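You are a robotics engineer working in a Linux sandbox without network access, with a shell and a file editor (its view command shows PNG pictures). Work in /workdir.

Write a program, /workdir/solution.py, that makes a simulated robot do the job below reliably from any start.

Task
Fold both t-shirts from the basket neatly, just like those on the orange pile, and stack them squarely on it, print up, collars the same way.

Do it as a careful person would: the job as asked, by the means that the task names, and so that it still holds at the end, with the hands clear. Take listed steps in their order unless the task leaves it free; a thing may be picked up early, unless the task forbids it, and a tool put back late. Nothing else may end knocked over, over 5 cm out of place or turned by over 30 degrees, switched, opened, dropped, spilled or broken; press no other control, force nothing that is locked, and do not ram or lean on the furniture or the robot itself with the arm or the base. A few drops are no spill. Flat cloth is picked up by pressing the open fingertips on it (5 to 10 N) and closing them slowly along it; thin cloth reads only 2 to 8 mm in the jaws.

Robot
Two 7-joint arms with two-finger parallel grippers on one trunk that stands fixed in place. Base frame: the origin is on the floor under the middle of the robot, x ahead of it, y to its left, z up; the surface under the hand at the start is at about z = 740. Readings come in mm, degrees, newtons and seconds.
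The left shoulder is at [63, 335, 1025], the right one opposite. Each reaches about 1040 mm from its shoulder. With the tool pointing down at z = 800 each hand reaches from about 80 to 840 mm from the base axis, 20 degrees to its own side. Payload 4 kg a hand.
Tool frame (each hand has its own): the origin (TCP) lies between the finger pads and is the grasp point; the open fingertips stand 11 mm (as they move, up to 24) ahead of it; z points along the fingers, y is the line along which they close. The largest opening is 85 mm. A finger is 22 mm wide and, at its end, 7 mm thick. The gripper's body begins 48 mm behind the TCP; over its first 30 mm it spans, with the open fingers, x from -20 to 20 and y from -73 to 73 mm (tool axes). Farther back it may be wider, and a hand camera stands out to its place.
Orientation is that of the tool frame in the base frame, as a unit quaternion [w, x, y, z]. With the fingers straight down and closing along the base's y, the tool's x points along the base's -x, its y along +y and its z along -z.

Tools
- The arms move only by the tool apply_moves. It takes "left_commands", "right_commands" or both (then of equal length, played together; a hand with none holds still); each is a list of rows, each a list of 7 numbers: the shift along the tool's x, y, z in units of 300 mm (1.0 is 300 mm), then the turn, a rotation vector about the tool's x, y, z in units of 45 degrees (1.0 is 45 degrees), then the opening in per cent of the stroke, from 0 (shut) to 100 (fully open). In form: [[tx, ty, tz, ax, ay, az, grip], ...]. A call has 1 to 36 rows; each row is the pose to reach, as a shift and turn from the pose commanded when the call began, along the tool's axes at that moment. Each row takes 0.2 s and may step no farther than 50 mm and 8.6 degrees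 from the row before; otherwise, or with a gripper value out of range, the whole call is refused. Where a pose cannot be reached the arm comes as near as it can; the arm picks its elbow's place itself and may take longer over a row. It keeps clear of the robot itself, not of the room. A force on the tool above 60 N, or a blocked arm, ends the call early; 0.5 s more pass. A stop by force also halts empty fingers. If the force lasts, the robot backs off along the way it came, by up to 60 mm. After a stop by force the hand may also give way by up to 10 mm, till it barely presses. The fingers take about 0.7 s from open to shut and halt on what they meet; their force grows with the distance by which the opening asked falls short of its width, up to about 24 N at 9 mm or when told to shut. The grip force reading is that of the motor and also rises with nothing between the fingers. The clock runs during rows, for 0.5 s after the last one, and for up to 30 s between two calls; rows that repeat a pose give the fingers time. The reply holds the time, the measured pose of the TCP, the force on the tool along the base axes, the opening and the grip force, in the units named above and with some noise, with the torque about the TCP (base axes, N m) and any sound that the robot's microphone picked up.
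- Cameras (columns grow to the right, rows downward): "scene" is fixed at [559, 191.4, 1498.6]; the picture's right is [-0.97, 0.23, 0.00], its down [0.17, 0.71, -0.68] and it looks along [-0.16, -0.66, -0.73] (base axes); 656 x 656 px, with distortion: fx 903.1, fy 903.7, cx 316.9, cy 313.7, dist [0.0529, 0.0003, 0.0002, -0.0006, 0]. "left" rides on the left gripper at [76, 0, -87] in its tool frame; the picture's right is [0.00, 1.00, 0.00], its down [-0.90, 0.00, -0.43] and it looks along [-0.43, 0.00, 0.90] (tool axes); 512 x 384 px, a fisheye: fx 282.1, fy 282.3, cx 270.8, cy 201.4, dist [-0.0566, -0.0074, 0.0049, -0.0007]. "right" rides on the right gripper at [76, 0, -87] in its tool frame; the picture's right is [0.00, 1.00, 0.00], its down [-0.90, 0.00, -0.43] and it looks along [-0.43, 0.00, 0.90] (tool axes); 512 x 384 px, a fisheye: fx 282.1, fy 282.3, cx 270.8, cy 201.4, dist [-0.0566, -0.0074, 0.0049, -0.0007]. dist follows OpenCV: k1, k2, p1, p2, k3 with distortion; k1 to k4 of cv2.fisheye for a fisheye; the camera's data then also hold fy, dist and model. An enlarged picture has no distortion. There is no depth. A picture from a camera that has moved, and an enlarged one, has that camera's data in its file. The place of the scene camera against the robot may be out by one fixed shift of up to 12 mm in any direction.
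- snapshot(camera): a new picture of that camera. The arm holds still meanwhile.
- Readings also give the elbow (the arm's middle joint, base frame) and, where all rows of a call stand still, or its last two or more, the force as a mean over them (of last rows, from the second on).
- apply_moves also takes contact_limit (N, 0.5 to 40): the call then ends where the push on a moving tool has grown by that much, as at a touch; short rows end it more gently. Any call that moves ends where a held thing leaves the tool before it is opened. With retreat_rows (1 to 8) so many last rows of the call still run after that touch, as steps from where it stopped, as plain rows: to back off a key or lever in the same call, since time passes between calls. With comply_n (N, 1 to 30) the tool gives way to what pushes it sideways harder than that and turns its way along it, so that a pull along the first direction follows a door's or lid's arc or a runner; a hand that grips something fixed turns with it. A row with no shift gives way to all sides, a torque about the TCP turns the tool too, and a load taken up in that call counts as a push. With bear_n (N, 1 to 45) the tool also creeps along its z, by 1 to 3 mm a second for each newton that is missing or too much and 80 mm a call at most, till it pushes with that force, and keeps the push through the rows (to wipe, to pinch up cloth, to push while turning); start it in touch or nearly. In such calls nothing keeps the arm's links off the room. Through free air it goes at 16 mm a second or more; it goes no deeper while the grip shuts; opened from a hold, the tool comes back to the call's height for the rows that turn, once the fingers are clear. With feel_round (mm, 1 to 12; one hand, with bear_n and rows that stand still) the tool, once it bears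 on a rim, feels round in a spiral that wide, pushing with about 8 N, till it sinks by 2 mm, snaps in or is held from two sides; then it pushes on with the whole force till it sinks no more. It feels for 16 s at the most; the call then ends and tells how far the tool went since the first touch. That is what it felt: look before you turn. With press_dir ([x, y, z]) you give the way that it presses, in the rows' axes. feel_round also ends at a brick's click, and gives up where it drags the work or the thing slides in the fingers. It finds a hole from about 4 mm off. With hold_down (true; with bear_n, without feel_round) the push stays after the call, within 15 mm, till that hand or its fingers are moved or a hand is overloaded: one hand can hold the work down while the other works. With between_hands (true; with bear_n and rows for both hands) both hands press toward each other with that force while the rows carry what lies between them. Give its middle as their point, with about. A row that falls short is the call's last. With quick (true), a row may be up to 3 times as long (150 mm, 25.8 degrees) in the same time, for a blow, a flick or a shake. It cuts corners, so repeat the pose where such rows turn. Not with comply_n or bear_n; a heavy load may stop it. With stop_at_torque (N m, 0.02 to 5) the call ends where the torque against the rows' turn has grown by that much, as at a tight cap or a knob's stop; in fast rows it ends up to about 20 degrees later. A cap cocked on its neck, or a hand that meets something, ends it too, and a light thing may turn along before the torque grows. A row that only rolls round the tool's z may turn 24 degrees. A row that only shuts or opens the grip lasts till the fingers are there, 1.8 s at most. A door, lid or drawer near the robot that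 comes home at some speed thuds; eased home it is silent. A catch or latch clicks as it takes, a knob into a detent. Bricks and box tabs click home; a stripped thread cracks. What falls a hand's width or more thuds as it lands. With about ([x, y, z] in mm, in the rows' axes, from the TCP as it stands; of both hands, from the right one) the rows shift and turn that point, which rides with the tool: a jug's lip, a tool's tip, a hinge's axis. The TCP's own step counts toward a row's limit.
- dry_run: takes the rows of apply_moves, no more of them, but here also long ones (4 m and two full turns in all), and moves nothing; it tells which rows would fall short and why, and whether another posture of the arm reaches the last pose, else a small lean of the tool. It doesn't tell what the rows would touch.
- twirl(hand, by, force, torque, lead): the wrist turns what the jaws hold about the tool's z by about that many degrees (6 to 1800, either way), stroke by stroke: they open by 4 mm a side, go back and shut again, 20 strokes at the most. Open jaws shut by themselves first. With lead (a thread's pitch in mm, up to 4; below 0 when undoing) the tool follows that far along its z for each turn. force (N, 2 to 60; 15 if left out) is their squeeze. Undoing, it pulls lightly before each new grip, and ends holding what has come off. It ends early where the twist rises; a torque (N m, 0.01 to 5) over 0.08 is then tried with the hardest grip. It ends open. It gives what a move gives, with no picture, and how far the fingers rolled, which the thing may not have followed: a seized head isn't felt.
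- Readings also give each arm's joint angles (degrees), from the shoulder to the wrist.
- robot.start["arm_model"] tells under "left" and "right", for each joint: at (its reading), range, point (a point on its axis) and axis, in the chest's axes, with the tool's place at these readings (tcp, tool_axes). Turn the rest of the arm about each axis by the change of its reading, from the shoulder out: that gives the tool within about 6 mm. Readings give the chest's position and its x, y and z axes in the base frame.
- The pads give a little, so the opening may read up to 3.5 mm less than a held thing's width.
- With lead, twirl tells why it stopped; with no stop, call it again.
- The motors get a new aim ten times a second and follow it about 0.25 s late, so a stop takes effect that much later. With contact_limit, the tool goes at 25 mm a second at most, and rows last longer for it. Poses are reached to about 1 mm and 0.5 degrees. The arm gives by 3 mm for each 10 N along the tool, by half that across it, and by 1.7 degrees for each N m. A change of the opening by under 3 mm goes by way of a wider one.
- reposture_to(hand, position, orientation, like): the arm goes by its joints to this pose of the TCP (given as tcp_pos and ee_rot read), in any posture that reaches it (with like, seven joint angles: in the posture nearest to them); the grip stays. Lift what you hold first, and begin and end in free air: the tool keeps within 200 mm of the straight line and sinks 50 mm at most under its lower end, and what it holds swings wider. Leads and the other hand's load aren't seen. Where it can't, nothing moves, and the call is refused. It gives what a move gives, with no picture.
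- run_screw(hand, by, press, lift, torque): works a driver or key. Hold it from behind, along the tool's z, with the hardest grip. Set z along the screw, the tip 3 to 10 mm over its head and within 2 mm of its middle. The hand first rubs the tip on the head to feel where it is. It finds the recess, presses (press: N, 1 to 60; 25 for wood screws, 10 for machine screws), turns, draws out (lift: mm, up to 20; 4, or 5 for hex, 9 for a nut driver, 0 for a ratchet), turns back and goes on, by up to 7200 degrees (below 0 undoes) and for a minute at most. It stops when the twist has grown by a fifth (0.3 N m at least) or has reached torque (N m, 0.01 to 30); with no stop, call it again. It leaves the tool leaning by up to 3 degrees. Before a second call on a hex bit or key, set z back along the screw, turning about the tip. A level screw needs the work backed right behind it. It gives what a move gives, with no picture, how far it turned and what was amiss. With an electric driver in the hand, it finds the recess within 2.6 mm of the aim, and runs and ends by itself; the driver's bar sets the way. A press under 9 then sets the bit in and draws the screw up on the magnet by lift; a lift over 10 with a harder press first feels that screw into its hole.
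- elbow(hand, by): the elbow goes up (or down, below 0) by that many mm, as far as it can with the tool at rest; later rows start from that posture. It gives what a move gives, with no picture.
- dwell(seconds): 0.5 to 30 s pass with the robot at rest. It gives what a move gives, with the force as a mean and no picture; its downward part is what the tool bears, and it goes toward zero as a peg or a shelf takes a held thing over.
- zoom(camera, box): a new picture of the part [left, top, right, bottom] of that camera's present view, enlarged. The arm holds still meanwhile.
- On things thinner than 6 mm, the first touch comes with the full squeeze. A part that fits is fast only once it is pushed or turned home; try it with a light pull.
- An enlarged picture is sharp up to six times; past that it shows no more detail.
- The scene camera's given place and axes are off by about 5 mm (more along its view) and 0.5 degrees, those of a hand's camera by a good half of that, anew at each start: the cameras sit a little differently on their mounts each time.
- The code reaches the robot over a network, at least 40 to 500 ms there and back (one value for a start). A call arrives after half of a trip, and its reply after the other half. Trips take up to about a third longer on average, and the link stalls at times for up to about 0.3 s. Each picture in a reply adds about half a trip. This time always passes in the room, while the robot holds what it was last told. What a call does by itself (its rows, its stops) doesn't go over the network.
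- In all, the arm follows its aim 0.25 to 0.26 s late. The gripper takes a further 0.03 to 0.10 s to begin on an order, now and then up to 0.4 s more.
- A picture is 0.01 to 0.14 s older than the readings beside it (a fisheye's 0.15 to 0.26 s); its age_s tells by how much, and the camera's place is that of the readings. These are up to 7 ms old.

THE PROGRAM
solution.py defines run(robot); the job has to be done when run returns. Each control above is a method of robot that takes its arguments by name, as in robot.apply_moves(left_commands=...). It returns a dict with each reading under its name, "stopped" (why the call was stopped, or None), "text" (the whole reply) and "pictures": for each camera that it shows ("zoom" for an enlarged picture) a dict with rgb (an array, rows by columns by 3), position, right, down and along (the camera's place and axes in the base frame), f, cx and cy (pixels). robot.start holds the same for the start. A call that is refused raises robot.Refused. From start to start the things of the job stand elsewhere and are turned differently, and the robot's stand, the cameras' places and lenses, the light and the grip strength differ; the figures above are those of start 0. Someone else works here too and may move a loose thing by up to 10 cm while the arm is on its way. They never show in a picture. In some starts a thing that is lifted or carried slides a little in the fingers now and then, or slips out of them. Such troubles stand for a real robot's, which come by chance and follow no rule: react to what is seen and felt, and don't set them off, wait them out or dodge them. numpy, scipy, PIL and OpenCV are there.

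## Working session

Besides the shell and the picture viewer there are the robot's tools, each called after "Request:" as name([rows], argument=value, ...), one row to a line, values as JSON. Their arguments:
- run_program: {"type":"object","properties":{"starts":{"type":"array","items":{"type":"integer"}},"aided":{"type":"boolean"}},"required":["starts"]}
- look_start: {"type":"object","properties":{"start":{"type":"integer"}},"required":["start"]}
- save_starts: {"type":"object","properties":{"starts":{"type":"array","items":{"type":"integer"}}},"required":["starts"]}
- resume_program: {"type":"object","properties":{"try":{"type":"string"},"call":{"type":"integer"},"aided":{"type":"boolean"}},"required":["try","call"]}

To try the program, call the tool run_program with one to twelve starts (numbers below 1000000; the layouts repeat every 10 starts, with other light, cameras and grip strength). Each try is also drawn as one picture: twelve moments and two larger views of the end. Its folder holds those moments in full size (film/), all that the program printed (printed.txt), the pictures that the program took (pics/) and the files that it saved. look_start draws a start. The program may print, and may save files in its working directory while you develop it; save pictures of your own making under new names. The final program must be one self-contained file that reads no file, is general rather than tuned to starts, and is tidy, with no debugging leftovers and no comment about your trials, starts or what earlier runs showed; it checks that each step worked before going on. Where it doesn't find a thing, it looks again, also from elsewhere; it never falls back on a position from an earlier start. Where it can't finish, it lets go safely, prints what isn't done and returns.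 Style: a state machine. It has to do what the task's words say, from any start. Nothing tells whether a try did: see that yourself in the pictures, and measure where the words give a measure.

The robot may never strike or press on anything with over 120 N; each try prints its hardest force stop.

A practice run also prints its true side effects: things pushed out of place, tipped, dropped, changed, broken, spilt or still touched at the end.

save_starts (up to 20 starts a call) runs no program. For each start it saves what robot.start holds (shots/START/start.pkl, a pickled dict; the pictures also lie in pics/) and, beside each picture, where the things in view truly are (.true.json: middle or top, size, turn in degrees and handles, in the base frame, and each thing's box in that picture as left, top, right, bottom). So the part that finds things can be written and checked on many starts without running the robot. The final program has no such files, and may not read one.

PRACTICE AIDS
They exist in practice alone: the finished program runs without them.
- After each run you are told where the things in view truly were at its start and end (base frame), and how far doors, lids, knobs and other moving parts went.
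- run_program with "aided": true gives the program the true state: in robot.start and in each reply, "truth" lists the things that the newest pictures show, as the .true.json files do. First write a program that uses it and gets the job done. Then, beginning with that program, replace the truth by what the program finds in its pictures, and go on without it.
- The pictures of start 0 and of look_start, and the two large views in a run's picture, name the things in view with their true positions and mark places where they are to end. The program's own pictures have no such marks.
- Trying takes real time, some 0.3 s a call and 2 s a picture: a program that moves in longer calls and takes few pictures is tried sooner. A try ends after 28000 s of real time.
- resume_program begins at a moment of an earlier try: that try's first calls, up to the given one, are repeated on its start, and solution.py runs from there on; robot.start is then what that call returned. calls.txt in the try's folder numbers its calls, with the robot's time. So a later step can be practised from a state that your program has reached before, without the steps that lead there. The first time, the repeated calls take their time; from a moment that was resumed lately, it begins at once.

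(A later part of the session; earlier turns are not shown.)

Request:
run_program(starts=[20,21,22,23,27,29], aided=true)

```text
start 20: the program ran to its end; ended at 734 s after 306 calls; force stops 0; side effects: none; picture: runs/020_start20/film.png
truly, at the start (base frame, mm): orange t-shirt middle [575.0, -460.0, 770.0], its own corners (two of the hem, then the upper outer ends) [[557.0, -453.0, 745.0], [591.0, -511.0, 745.0], [612.0, -548.0, 749.0], [510.0, -387.0, 745.0]], the middle of its top edge [574.0, -575.0, 745.0], 24% lying open; orange t-shirt middle [336.0, -465.0, 766.0], its own corners (two of the hem, then the upper outer ends) [[388.0, -459.0, 749.0], [368.0, -467.0, 746.0], [299.0, -407.0, 745.0], [420.0, -545.0, 745.0]], the middle of its top edge [287.0, -509.0, 746.0], 22% lying open; shirt basket middle [460.0, -475.0, 765.0], turned -91.0 degrees; folded orange t-shirt middle [386.0, 256.0, 771.0], turned -66.0 degrees; folded orange t-shirt middle [393.0, 263.0, 750.0], turned -68.0 degrees
truly, at the end (base frame, mm): orange t-shirt middle [399.0, 246.0, 819.0], its own corners (two of the hem, then the upper outer ends) [[457.0, 352.0, 818.0], [520.0, 269.0, 795.0], [360.0, 231.0, 815.0], [406.0, 192.0, 813.0]], the middle of its top edge [495.0, 302.0, 811.0], 26% lying open; orange t-shirt middle [384.0, 256.0, 794.0], its own corners (two of the hem, then the upper outer ends) [[445.0, 318.0, 788.0], [474.0, 266.0, 797.0], [371.0, 212.0, 798.0], [376.0, 258.0, 799.0]], the middle of its top edge [496.0, 284.0, 782.0], 26% lying open; shirt basket middle [460.0, -475.0, 765.0], turned -91.0 degrees; folded orange t-shirt middle [386.0, 256.0, 771.0], turned -66.0 degrees; folded orange t-shirt middle [393.0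, 263.0, 750.0], turned -68.0 degrees
survey fetch spreadS^ spreadH spreadS first second in_half stack check_pile fetch stretch spreadS first second in_half stack check_pile finish t=734 real=2995

start 21: the program ran to its end; ended at 907 s after 349 calls; force stops 0; side effects: none; picture: runs/020_start21/film.png
truly, at the start (base frame, mm): orange t-shirt middle [719.0, -410.0, 770.0], its own corners (two of the hem, then the upper outer ends) [[702.0, -402.0, 745.0], [736.0, -460.0, 745.0], [757.0, -497.0, 749.0], [654.0, -336.0, 745.0]], the middle of its top edge [719.0, -525.0, 745.0], 24% lying open; orange t-shirt middle [480.0, -415.0, 766.0], its own corners (two of the hem, then the upper outer ends) [[532.0, -409.0, 749.0], [513.0, -417.0, 746.0], [443.0, -357.0, 745.0], [564.0, -494.0, 745.0]], the middle of its top edge [432.0, -459.0, 746.0], 23% lying open; shirt basket middle [605.0, -424.0, 765.0], turned -91.0 degrees
truly, at the end (base frame, mm): orange t-shirt middle [514.0, 287.0, 817.0], its own corners (two of the hem, then the upper outer ends) [[593.0, 357.0, 817.0], [624.0, 282.0, 825.0], [487.0, 296.0, 803.0], [548.0, 266.0, 832.0]], the middle of its top edge [613.0, 314.0, 828.0], 25% lying open; orange t-shirt middle [518.0, 281.0, 793.0], its own corners (two of the hem, then the upper outer ends) [[583.0, 340.0, 793.0], [620.0, 269.0, 800.0], [513.0, 283.0, 786.0], [557.0, 271.0, 802.0]], the middle of its top edge [607.0, 333.0, 794.0], 28% lying open; folded orange t-shirt middle [521.0, 285.0, 771.0], turned -68.0 degrees; folded orange t-shirt middle [529.0, 293.0, 750.0], turned -71.0 degrees; shirt basket middle [604.0, -428.0, 765.0], turned -90.0 degrees
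survey fetch spreadS^ spreadH spreadS first second in_half stack check_pile fetch stretch spreadS spreadH spreadS first second in_half stack check_pile finish t=906 real=3739

start 22: the program ran to its end; ended at 1017 s after 393 calls; force stops 0; side effects: none; picture: runs/020_start22/film.png
truly, at the start (base frame, mm): orange t-shirt middle [732.0, -304.0, 770.0], its own corners (two of the hem, then the upper outer ends) [[715.0, -297.0, 745.0], [750.0, -354.0, 745.0], [772.0, -390.0, 749.0], [665.0, -232.0, 745.0]], the middle of its top edge [735.0, -419.0, 745.0], 24% lying open; orange t-shirt middle [494.0, -315.0, 766.0], its own corners (two of the hem, then the upper outer ends) [[545.0, -308.0, 749.0], [526.0, -316.0, 746.0], [455.0, -258.0, 745.0], [579.0, -392.0, 745.0]], the middle of its top edge [446.0, -360.0, 746.0], 23% lying open; shirt basket middle [618.0, -321.0, 765.0], turned -89.0 degrees
truly, at the end (base frame, mm): orange t-shirt middle [474.0, 28.0, 757.0], its own corners (two of the hem, then the upper outer ends) [[593.0, 176.0, 752.0], [680.0, 63.0, 742.0], [411.0, 22.0, 759.0], [405.0, 13.0, 762.0]], the middle of its top edge [494.0, 8.0, 759.0], 32% lying open; orange t-shirt middle [505.0, 339.0, 795.0], its own corners (two of the hem, then the upper outer ends) [[585.0, 405.0, 797.0], [622.0, 332.0, 793.0], [430.0, 321.0, 792.0], [519.0, 332.0, 787.0]], the middle of its top edge [607.0, 343.0, 797.0], 27% lying open; folded orange t-shirt middle [520.0, 342.0, 771.0], turned -69.0 degrees; folded orange t-shirt middle [528.0, 350.0, 750.0], turned -71.0 degrees
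survey fetch spreadS^ spreadH spreadS first second in_half stack check_pile fetch stretch spreadS spreadH spreadS spreadH spreadS first second in_half stack check_pile take_off stack t=1017 real=4425
Not done: 1 of 2 shirts are not folded and stacked.

start 23: the program ran to its end; ended at 1031 s after 401 calls; force stops 0; side effects: none; picture: runs/020_start23/film.png
truly, at the start (base frame, mm): orange t-shirt middle [633.0, -411.0, 770.0], its own corners (two of the hem, then the upper outer ends) [[616.0, -403.0, 745.0], [650.0, -461.0, 745.0], [672.0, -498.0, 749.0], [568.0, -337.0, 745.0]], the middle of its top edge [634.0, -526.0, 745.0], 24% lying open; orange t-shirt middle [394.0, -418.0, 766.0], its own corners (two of the hem, then the upper outer ends) [[446.0, -411.0, 749.0], [427.0, -419.0, 746.0], [357.0, -360.0, 745.0], [479.0, -496.0, 745.0]], the middle of its top edge [346.0, -462.0, 746.0], 22% lying open; shirt basket middle [519.0, -426.0, 765.0], turned -90.0 degrees; folded orange t-shirt middle [423.0, 188.0, 771.0], turned -93.0 degrees; folded orange t-shirt middle [433.0, 189.0, 750.0], turned -95.0 degrees
truly, at the end (base frame, mm): orange t-shirt middle [634.0, -411.0, 770.0], its own corners (two of the hem, then the upper outer ends) [[616.0, -403.0, 745.0], [650.0, -461.0, 745.0], [672.0, -498.0, 749.0], [568.0, -337.0, 745.0]], the middle of its top edge [634.0, -526.0, 745.0], 24% lying open; orange t-shirt middle [418.0, 206.0, 796.0], its own corners (two of the hem, then the upper outer ends) [[510.0, 225.0, 790.0], [503.0, 160.0, 796.0], [416.0, 182.0, 795.0], [427.0, 175.0, 802.0]], the middle of its top edge [517.0, 187.0, 783.0], 26% lying open; folded orange t-shirt middle [423.0, 189.0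, 771.0], turned -92.0 degrees; folded orange t-shirt middle [433.0, 189.0, 750.0], turned -95.0 degrees
survey fetch spreadS^ spreadH spreadS first second in_half stack check_pile take_off stack draw_out stretch (spreadS) turn_asideS spreadH (spreadS^) turn_asideS^ spreadH^ spreadS first second in_half stack check_pile fetch t=1031 real=4227
Not done: 1 of 2 shirts are not folded and stacked.

start 27: the program ran to its end; ended at 900 s after 369 calls; force stops 0; side effects: none; picture: runs/020_start27/film.png
truly, at the start (base frame, mm): orange t-shirt middle [576.0, -352.0, 770.0], its own corners (two of the hem, then the upper outer ends) [[559.0, -344.0, 745.0], [593.0, -403.0, 745.0], [615.0, -439.0, 749.0], [510.0, -279.0, 745.0]], the middle of its top edge [577.0, -467.0, 745.0], 24% lying open; orange t-shirt middle [337.0, -360.0, 766.0], its own corners (two of the hem, then the upper outer ends) [[389.0, -353.0, 749.0], [370.0, -362.0, 746.0], [300.0, -303.0, 745.0], [422.0, -438.0, 745.0]], the middle of its top edge [289.0, -405.0, 746.0], 23% lying open; shirt basket middle [462.0, -368.0, 765.0], turned -90.0 degrees
truly, at the end (base frame, mm): orange t-shirt middle [358.0, 251.0, 820.0], its own corners (two of the hem, then the upper outer ends) [[443.0, 293.0, 813.0], [455.0, 222.0, 817.0], [360.0, 229.0, 827.0], [355.0, 266.0, 825.0]], the middle of its top edge [460.0, 258.0, 805.0], 26% lying open; orange t-shirt middle [362.0, 250.0, 794.0], its own corners (two of the hem, then the upper outer ends) [[448.0, 294.0, 792.0], [435.0, 240.0, 787.0], [381.0, 184.0, 791.0], [354.0, 245.0, 792.0]], the middle of its top edge [468.0, 281.0, 778.0], 26% lying open; shirt basket middle [462.0, -368.0, 765.0], turned -90.0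 degrees; folded orange t-shirt middle [354.0, 250.0, 771.0], turned -84.0 degrees; folded orange t-shirt middle [366.0, 259.0, 750.0], turned -87.0 degrees
survey fetch spreadS^ spreadH first second in_half stack check_pile fetch stretch spreadS spreadH spreadS spreadH spreadS first second in_half stack check_pile finish t=900 real=3928

start 29: the program ran to its end; ended at 799 s after 327 calls; force stops 0; side effects: none; picture: runs/020_start29/film.png
truly, at the start (base frame, mm): orange t-shirt middle [728.0, -306.0, 770.0], its own corners (two of the hem, then the upper outer ends) [[711.0, -299.0, 745.0], [746.0, -357.0, 745.0], [767.0, -393.0, 749.0], [662.0, -234.0, 745.0]], the middle of its top edge [730.0, -421.0, 745.0], 24% lying open; orange t-shirt middle [489.0, -316.0, 766.0], its own corners (two of the hem, then the upper outer ends) [[541.0, -309.0, 749.0], [522.0, -317.0, 746.0], [452.0, -259.0, 745.0], [575.0, -394.0, 745.0]], the middle of its top edge [442.0, -361.0, 746.0], 23% lying open; shirt basket middle [614.0, -323.0, 765.0], turned -90.0 degrees
truly, at the end (base frame, mm): orange t-shirt middle [556.0, 386.0, 824.0], its own corners (two of the hem, then the upper outer ends) [[622.0, 443.0, 809.0], [655.0, 376.0, 814.0], [555.0, 373.0, 817.0], [520.0, 404.0, 830.0]], the middle of its top edge [664.0, 379.0, 808.0], 25% lying open; orange t-shirt middle [542.0, 399.0, 796.0], its own corners (two of the hem, then the upper outer ends) [[627.0, 432.0, 786.0], [505.0, 466.0, 742.0], [569.0, 332.0, 783.0], [562.0, 374.0, 794.0]], the middle of its top edge [656.0, 401.0, 783.0], 26% lying open; folded orange t-shirt middle [564.0, 380.0, 771.0], turned -74.0 degrees; folded orange t-shirt middle [574.0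, 392.0, 750.0], turned -76.0 degrees; shirt basket middle [614.0, -323.0, 765.0], turned -90.0 degrees
survey fetch spreadS^ spreadH spreadS first second in_half stack check_pile fetch stretch spreadS spreadH first second in_half stack check_pile finish t=799 real=3248
```

View /workdir/runs/020_start20/film.png

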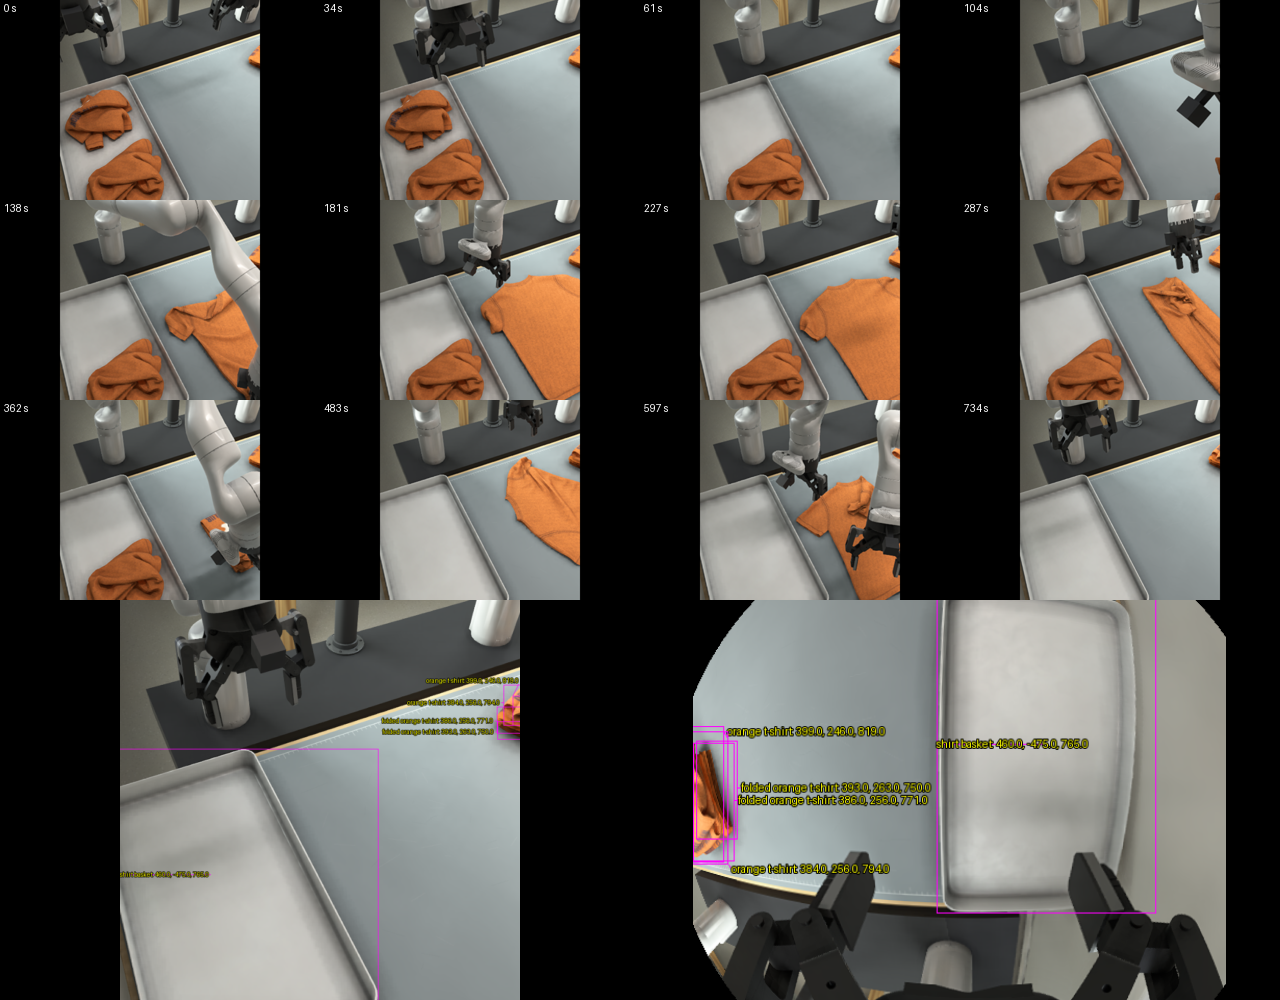

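```bash
cd /workdir && cp -r src src_ctx4 && ls runs/020_start20 runs/020_start20/film && ls runs/020_start20/pics | grep png | tail -12 && for s in 20 21 22 23 27 29; do echo == $s; grep -E "^  (top|glance|bundle|strip|elbow up|refused)|SETBACK|leant" runs/020_start$s/log.txt | cut -c1-200; done
```

```text
runs/020_start20:
calls.txt
film
film.png
g14.png
g16.png
g29.png
g31.png
log.txt
pics
printed.txt
s03.png
s05.png
s07.png
s09.png
s11.png
s13.png
s15.png
s20.png
s22.png
s24.png
s26.png
s28.png
s30.png
solution.py
truth.txt

runs/020_start20/film:
00_0s.png
01_34s.png
02_61s.png
03_104s.png
04_138s.png
05_181s.png
06_227s.png
07_287s.png
08_362s.png
09_483s.png
10_597s.png
11_734s.png
314_right.png
319_left.png
321_right.png
323_right.png
325_left.png
328_left.png
330_left.png
340_left.png
341_right.png
346_left.png
347_zoom.png
348_left.png
== 20
  strip Frame(([554.4, -76.2]), angle=183.52) [172.3 432.5] 0.97
  glance 0.80 [-22.5   0.8] -4.09
  bundle (Frame(([591.6, -88. ]), angle=0.94), ([176.3, 201.5]), ([569.5, -97.2])) 6.82
  glance 0.75 [ 234.8 -100.7] -82.90
  glance 0.63 [-302.   -62.8] 39.23
  glance 0.70 [-2.7 -5.6] 0.01
  top [ 5.9 17.9] 14.60 [ -92.6 -103.9] [ 91.  120.6]
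  strip Frame(([547.2, -73.8]), angle=174.47) [167.8 420.6] 0.97
  glance 1.0 [-13.5 -11.3] 2.39
  bundle (Frame(([594.2, -89. ]), angle=-3.37), ([182.1, 204.3]), ([551.8, -70.5])) 5.81
  glance 0.85 [10.6  0.5] 0.11
  top [ 5.8 10.1] 22.47 [-87.9 -97.7] [112.5 127.8]
== 21
  elbow up right [342.6, -461.0, 1308.3] 0 1
  strip Frame(([604.6,   2.8]), angle=192.98) [168.1 425.4] 0.99
  glance 1.0 [-38.4   5.5] -6.43
  glance 0.0 [588.5 133.6] -176.81
  bundle (Frame(([615.8, -11.3]), angle=13.67), ([190.8, 196.8]), ([591.3,  -6.5])) 15.05
  glance 0.0 [ 429.9 -205.5] -2.24
  glance 0.70 [ 0.1 -6.8] 3.20
  top [ 1.1 15.5] 16.32 [ -98.6 -106.4] [105.8 122.3]
  elbow up right [329.0, -461.6, 1317.0] 0 2
  strip Frame(([597.4,  -9.6]), angle=190.50) [173.2 420.9] 0.98
  glance 1.0 [ 13.5 -11.2] 9.52
  bundle (Frame(([617.5,   3.9]), angle=13.31), ([175.7, 200.4]), ([579.9,  -2.6])) 1.25
  glance 0.08 [ 287.4 -204.2] 3.35
  glance 0.97 [-28.9  -5.4] 19.89
  top [-2.3  6.3] 11.46 [-94.8 -99.7] [101.  117.5]
== 22
  strip Frame(([618.4,  86.9]), angle=204.37) [173.2 416.7] 0.91
  glance 0.81 [  9.7 -18.3] 4.05
  bundle (Frame(([650.8, 105.2]), angle=23.07), ([184.6, 211.8]), ([618.8,  75. ])) 10.82
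  glance 0.70 [ 368.9 -152.6] -5.92
  glance 0.73 [-0.   2.9] -3.91
  top [  8.1 -11.4] 15.78 [-105.8 -111.4] [101.1 109.9]
  strip Frame(([619. ,  69.1]), angle=200.71) [161.7 425.9] 0.99
  glance 1.0 [-3.3 -6.1] 0.57
  bundle (Frame(([646.2,  70.7]), angle=22.17), ([170.1, 203. ]), ([618.3,  61.7])) 0.51
  glance 0.70 [ 243. -172.] -85.12
  glance 0.85 [13.   1.2] -4.92
  top [-10.   16.6] 33.42 [-123.4 -108.5] [ 97.3 115.5]
== 23
  refused left [ 543.  -222.1  876.9  -71.1    6.5  -18.5   36. ] it found no way there; nothing moved
  strip Frame(([682.5, -34.6]), angle=166.84) [167.5 429.8] 0.99
  glance 0.97 [-1.6 -9.7] 7.42
  bundle (Frame(([746.9, -50.1]), angle=-12.72), ([165.5, 194. ]), ([718.4, -57.3])) -0.83
  glance 0.94 [ -3.2 -11. ] 3.52
  top [ 7.  14.4] 33.76 [ -81.3 -112.9] [123.8 103.8]
  bundle None None
  strip Frame(([432.3, -42.5]), angle=186.59) [155.6 293.4] 0.61
  refused left [ 533.3 -261.2  878.2  -85.7    2.8  -26.    36. ] it found no way there; nothing moved
  strip Frame(([674.6, -45.8]), angle=173.30) [180.2 428.2] 0.99
  glance 1.0 [-3.6 -0.4] 3.51
  bundle (Frame(([598.5, -36.8]), angle=3.15), ([182.3, 206.4]), ([564.2, -47.4])) 7.34
  glance 0.26 [ 327.2 -181. ] -67.86
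  glance 0.80 [-328.6 -100.6] 101.77
  glance 0.88 [-3.1 -6.5] 8.47
  top [0.2 6.5] 15.46 [-105.5 -102.7] [ 87.3 103.1]
== 27
  strip Frame(([619.1,   9.1]), angle=172.19) [168.8 435.4] 0.99
  glance 1.0 [-7.9 10.1] -3.91
  bundle (Frame(([586.9,   9.2]), angle=-8.11), ([174.4, 192.4]), ([567.8,  18.8])) 0.39
  glance 0.0 [ 304.5 -186.3] 0.47
  glance 0.70 [  0.4 -12.8] -0.39
  top [-3.3 17. ] 18.56 [ -86.5 -105. ] [ 93.8 124.6]
  strip Frame(([628.9,  22.3]), angle=171.50) [177.5 430.1] 1.0
  elbow up right [343.9, -274.1, 1334.1] 10 15
  glance 0.80 [-4.2  3.1] 0.61
  bundle (Frame(([590.4,  22.9]), angle=-9.65), ([179.1, 199.9]), ([561.4,  30.5])) 4.08
  glance 0.32 [ 397.2 -180.1] -21.72
  glance 0.82 [4.2 3.4] 1.31
  top [-0.4 12.1] 6.36 [-88.4 -98.8] [ 94.5 112.4]
== 29
  refused left [767.3 264.  875.3 384.5   8.    2.3  38. ] it found no way there; nothing moved
  refused left [767.3 264.  875.3 384.5   8.    2.3  38. ] it found no way there; nothing moved
  strip Frame(([614.4,  88.3]), angle=192.24) [172.4 424.5] 0.99
  glance 1.0 [16.6 -7.7] 1.03
  bundle (Frame(([633.2, 104.6]), angle=13.70), ([176.6, 205.7]), ([600.9,  92.4])) 5.94
  glance 0.73 [-1.7  1.2] -1.38
  top [-0.8  6.4] 24.21 [-114.2 -110.4] [ 85.8 109.2]
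  strip Frame(([601.5,  98.2]), angle=188.10) [178.6 426.4] 0.98
  glance 0.90 [-15.6  -2.2] 5.51
  bundle (Frame(([627.7,  89.9]), angle=9.08), ([187.3, 196.8]), ([594.3,  78.7])) 8.46
  glance 0.66 [219.1 -37. ] -359.19
  glance 0.73 [ 7.1 -4.4] -3.37
  top [ 2.3 11.9] 22.03 [-112.  -107.1] [ 94.4 109.3]
```

```bash
cd /workdir && ls runs/020_start2*/pics/*zoom.png | wc -l && python3 dev/mont.py view/a.png 4 400 runs/020_start2*/pics/*zoom.png && cat dev/sk.py dev/mont.py
```

```text
12
#!/usr/bin/env python3
"""sk.py run [starts..] : sketches, one block of rows per start; env N cols, H height, FROM/TO index"""
import sys,glob,cv2,os,numpy as np
run=sys.argv[1]; N=int(os.environ.get('N',10)); H=int(os.environ.get('H',200)); a=int(os.environ.get('FROM',0)); b=int(os.environ.get('TO',99))
ds=[f'runs/{run}_start{s}' for s in sys.argv[2:]] or sorted(glob.glob(f'runs/{run}_start*'))
rows=[]
for d in ds:
    ims=[]
    for f in sorted(glob.glob(d+'/s[0-9]*.png'),key=lambda f:int(os.path.basename(f)[1:-4]))[a:b]:
        im=cv2.imread(f); lab=im[408:430,:150].copy(); im=im[15:415,70:450].copy(); im[-30:,:200]=cv2.resize(lab,(200,30)); cv2.putText(im,d.split('start')[1],(280,392),0,.8,(255,255,255),2)
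        ims.append(cv2.resize(im,(H*380//400,H),interpolation=cv2.INTER_AREA))
    if not ims: continue
    while len(ims)%N: ims.append(ims[0]*0)
    rows+=[np.hstack(ims[i:i+N]) for i in range(0,len(ims),N)]
cv2.imwrite('view/a.png',np.vstack(rows))
#!/usr/bin/env python3
"""mont.py out cols height files..."""
import sys,cv2,numpy as np,os
out,cols,H=sys.argv[1],int(sys.argv[2]),int(sys.argv[3])
ims=[]
for f in sys.argv[4:]:
    a=cv2.imread(f)
    if a is None: continue
    a=cv2.resize(a,(int(a.shape[1]*H/a.shape[0]),H),interpolation=cv2.INTER_AREA)
    parts=f.split('/')
    lab=(parts[1].split('_')[-1]+' ' if parts[0]=='runs' else '')+os.path.basename(f)[:-4]
    cv2.putText(a,lab,(3,14),0,.45,(0,0,0),3);cv2.putText(a,lab,(3,14),0,.45,(0,255,255),1)
    ims.append(a)
rows=[np.hstack(ims[i:i+cols]) for i in range(0,len(ims),cols)]
W=max(r.shape[1] for r in rows)
cv2.imwrite(out,np.vstack([np.pad(r,((0,0),(0,W-r.shape[1]),(0,0))) for r in rows]))
```

View /workdir/view/a.png

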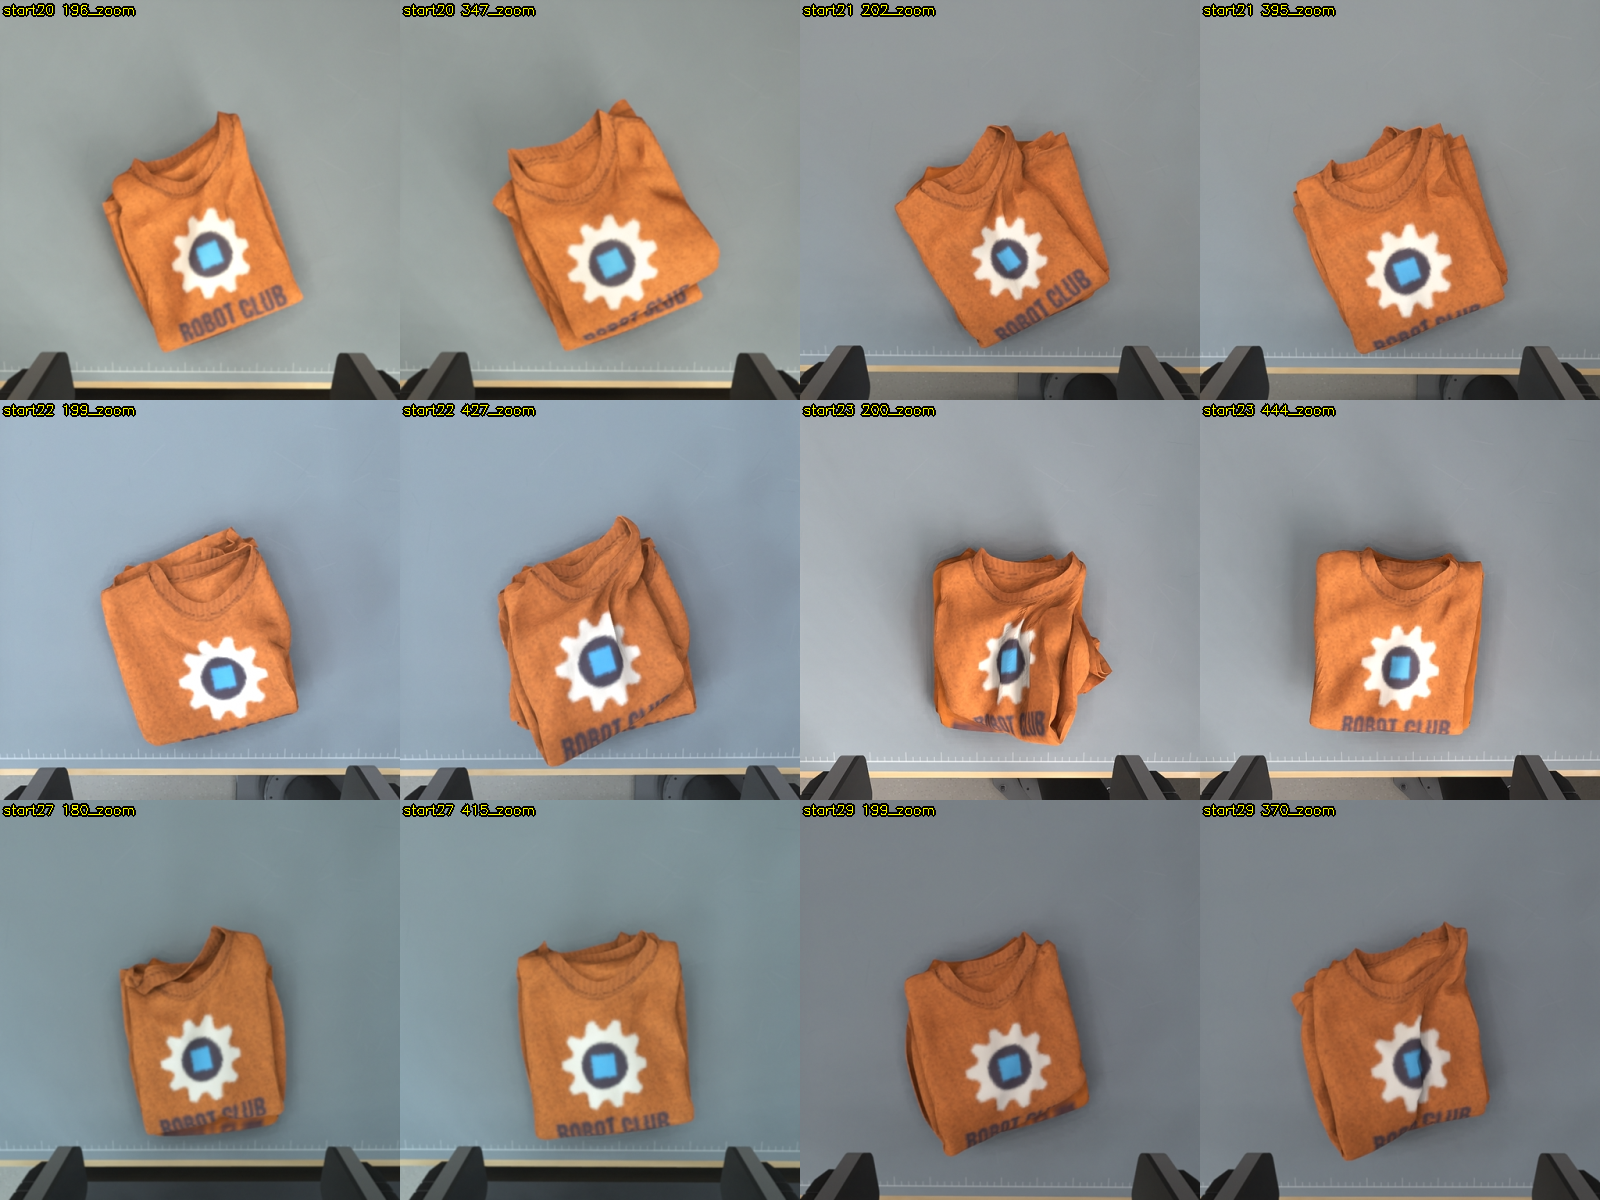

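```bash
cd /workdir && N=9 H=225 python3 dev/sk.py 020 20 21 22
```

```text
(no output)
```

View /workdir/view/a.png

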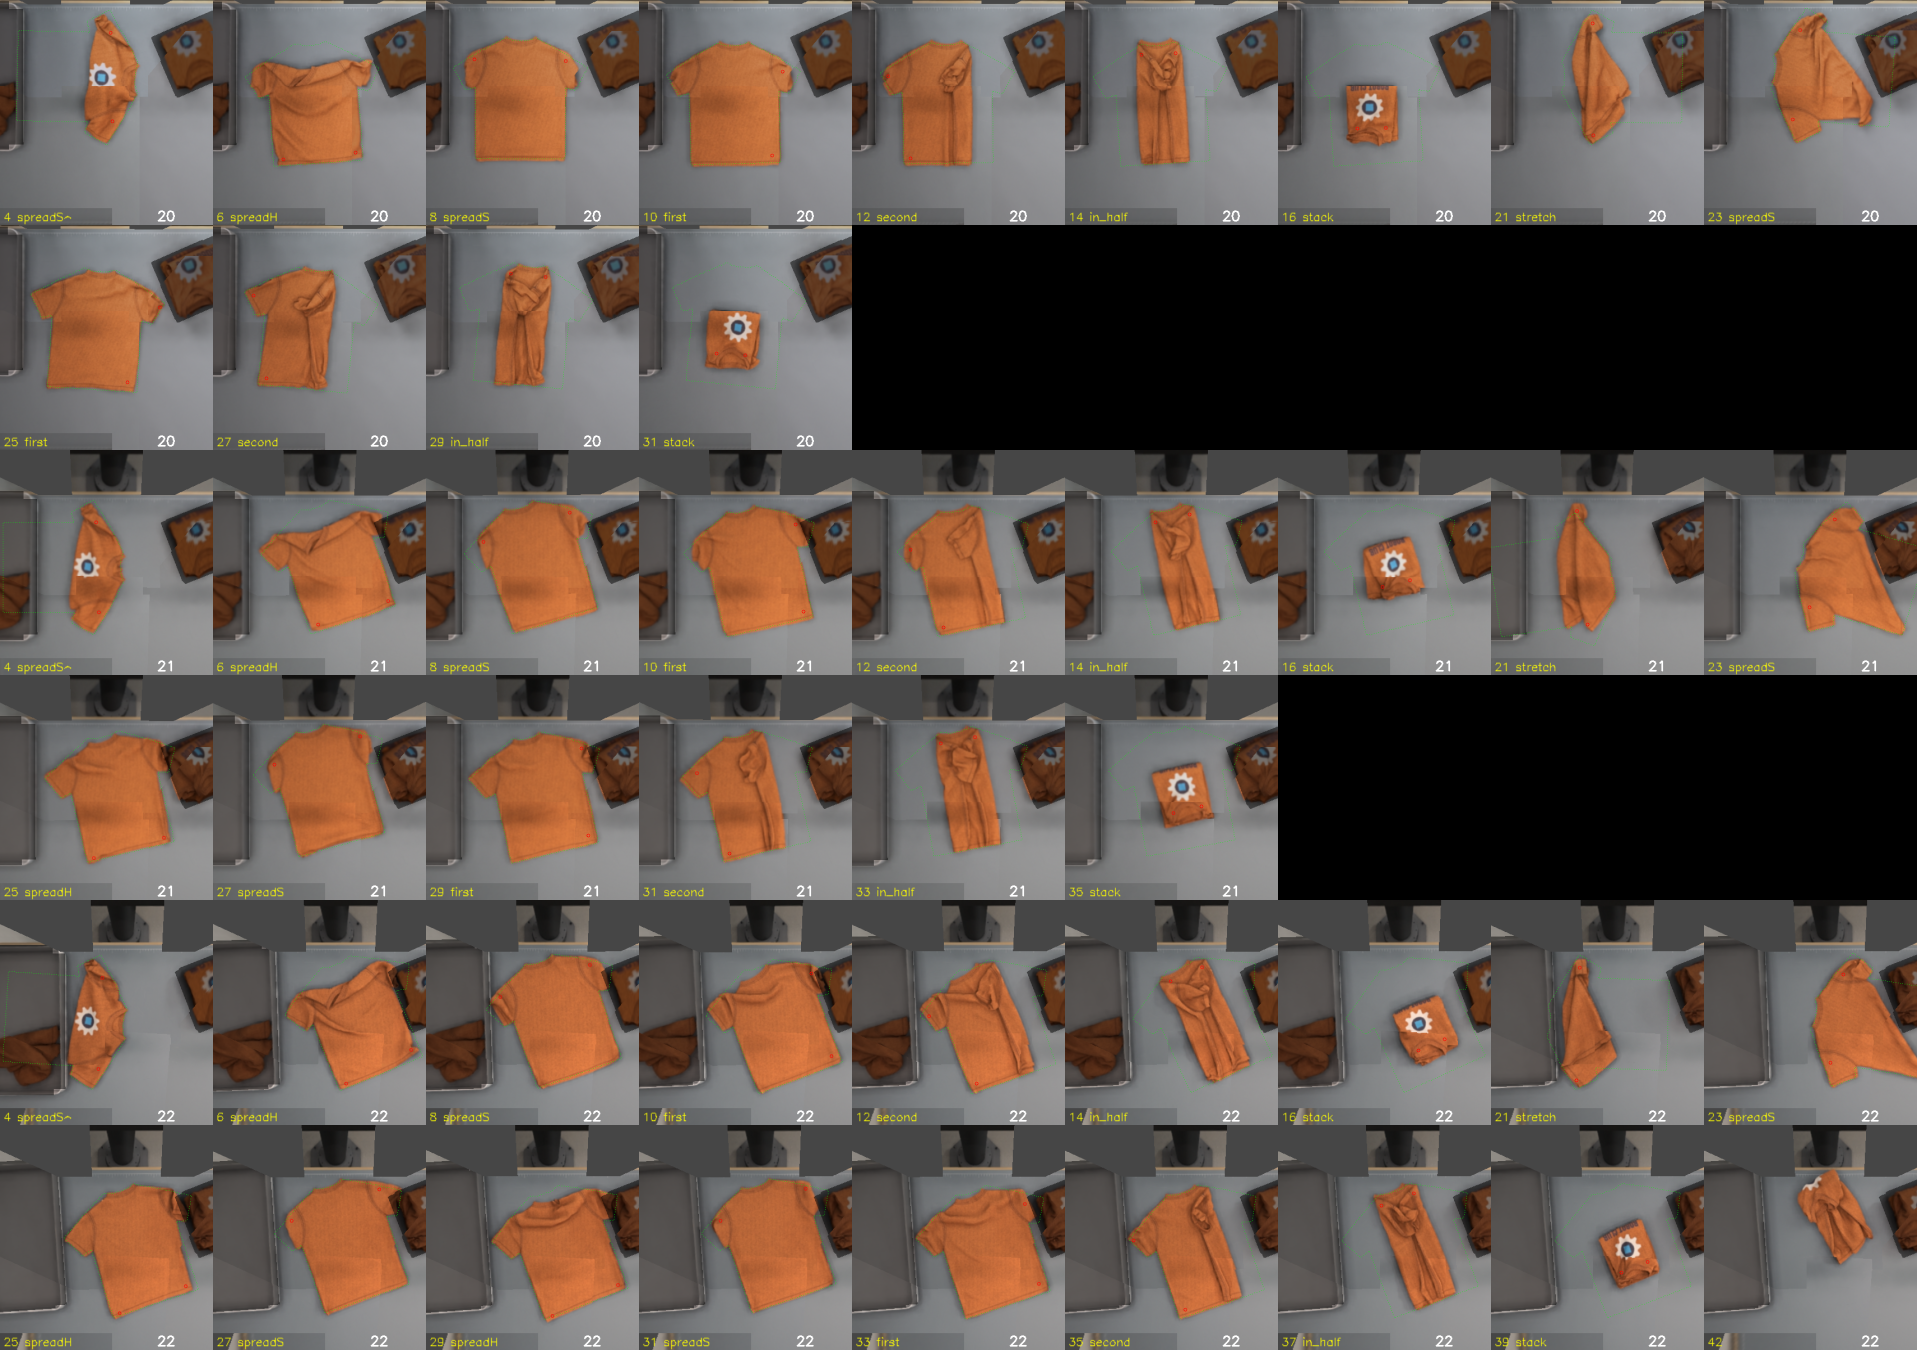

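```bash
cd /workdir && N=9 H=225 python3 dev/sk.py 020 23 27 29; cp view/a.png view/b.png; cat dev/sz.py; ls runs/020_start2*/g*.png
```

```text
#!/usr/bin/env python3
"""sz.py cols size files.. : sketches cropped round the shirt"""
import sys,cv2,numpy as np
cols,H=int(sys.argv[1]),int(sys.argv[2]); ims=[]
for f in sys.argv[3:]:
    im=cv2.imread(f)
    if im is None: ims.append(np.zeros((H,H,3),'u1')); continue
    a=im.astype(int); m=((a[...,2]>150)&(a[...,2]-a[...,0]>70)).astype('u1'); m[405:]=0
    n,l,s,c=cv2.connectedComponentsWithStats(m); k=1+s[1:,4].argmax(); x,y=s[k,0]+s[k,2]//2,s[k,1]+s[k,3]//2
    o=cv2.resize(cv2.getRectSubPix(im,(280,280),(float(x),float(y))),(H,H),interpolation=cv2.INTER_CUBIC)
    o[-22:,:190]=im[408:430,:190]; cv2.putText(o,f.split('/')[1],(3,14),0,.45,(255,255,255)); ims.append(o)
while len(ims)%cols: ims.append(ims[0]*0)
cv2.imwrite('view/a.png',np.vstack([np.hstack(ims[i:i+cols]) for i in range(0,len(ims),cols)]))
runs/020_start20/g14.png
runs/020_start20/g16.png
runs/020_start20/g29.png
runs/020_start20/g31.png
runs/020_start21/g14.png
runs/020_start21/g16.png
runs/020_start21/g33.png
runs/020_start21/g35.png
runs/020_start22/g14.png
runs/020_start22/g16.png
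runs/020_start22/g37.png
runs/020_start22/g39.png
runs/020_start23/g14.png
runs/020_start23/g16.png
runs/020_start23/g41.png
runs/020_start23/g43.png
runs/020_start27/g12.png
runs/020_start27/g14.png
runs/020_start27/g35.png
runs/020_start27/g37.png
runs/020_start29/g14.png
runs/020_start29/g16.png
runs/020_start29/g31.png
runs/020_start29/g33.png
```

View /workdir/view/b.png

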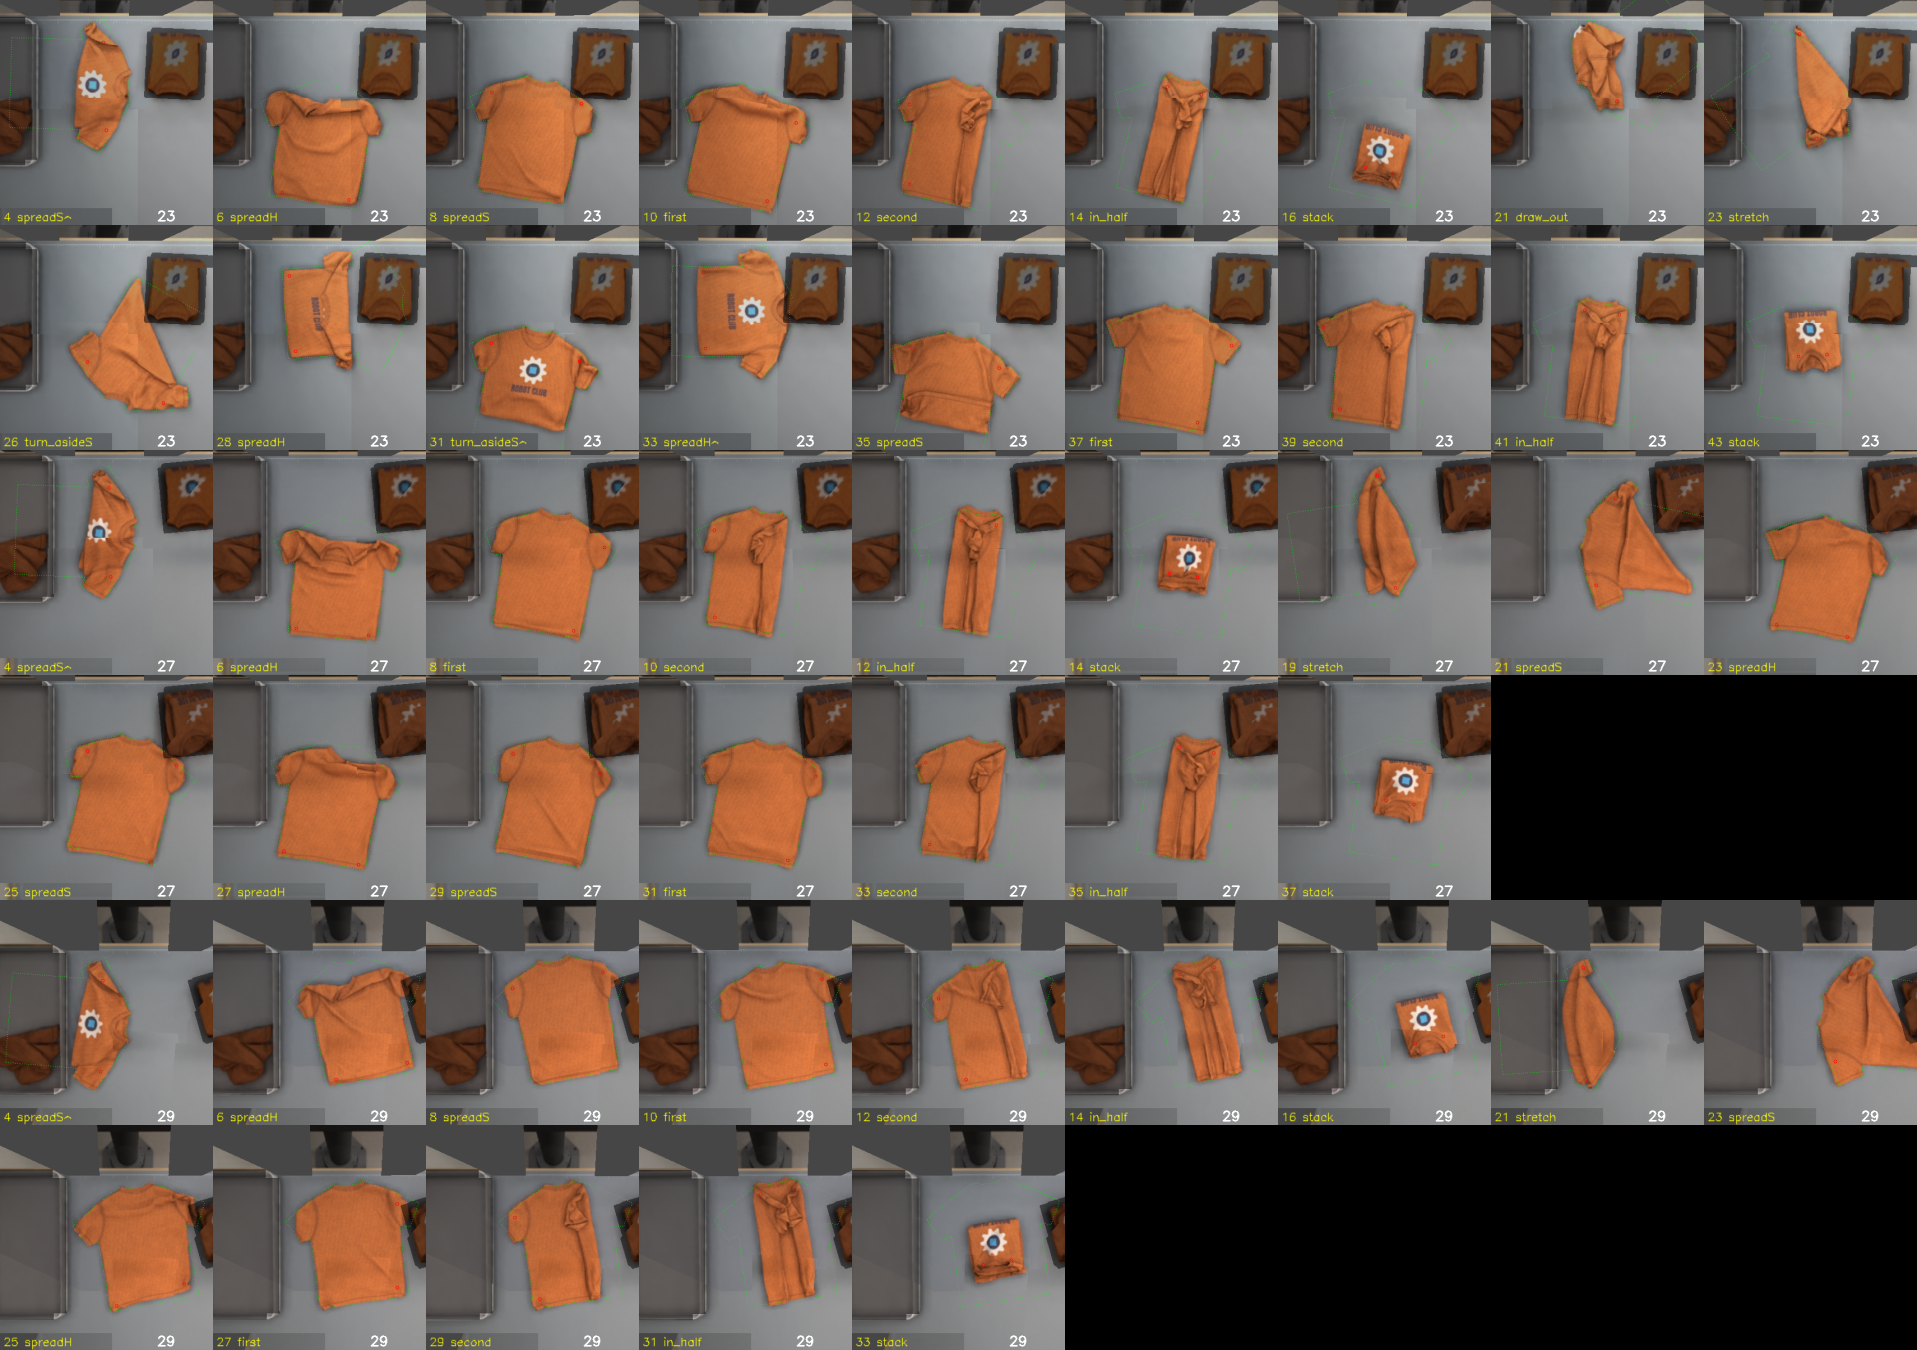

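```bash
cd /workdir && python3 - <<'E'
import cv2,numpy as np,glob
L=[(20,14),(20,29),(21,14),(21,33),(22,14),(22,37),(23,14),(23,41),(27,12),(27,35),(29,14),(29,31)]
rows=[]
for s,k in L:
    d=f'runs/020_start{s}/'
    ims=[cv2.imread(d+f) for f in (f's{k-1:02d}.png',f'g{k:02d}.png',f's{k+1:02d}.png')]
    a=ims[0].astype(int); m=((a[...,2]>150)&(a[...,2]-a[...,0]>70)).astype('u1'); m[405:]=0
    n,l,st,c=cv2.connectedComponentsWithStats(m); j=1+st[1:,4].argmax(); x,y=st[j,0]+st[j,2]//2,st[j,1]+st[j,3]//2
    o=np.hstack([cv2.resize(cv2.getRectSubPix(im,(170,260),(float(x),float(y))),None,fx=1.25,fy=1.25) for im in ims])
    cv2.putText(o,f'{s} {k}',(3,14),0,.5,(255,255,255)); rows.append(o)
cv2.imwrite('view/a.png',np.vstack([np.hstack(rows[i:i+3]) for i in range(0,12,3)]))
E
```

```text
(no output)
```

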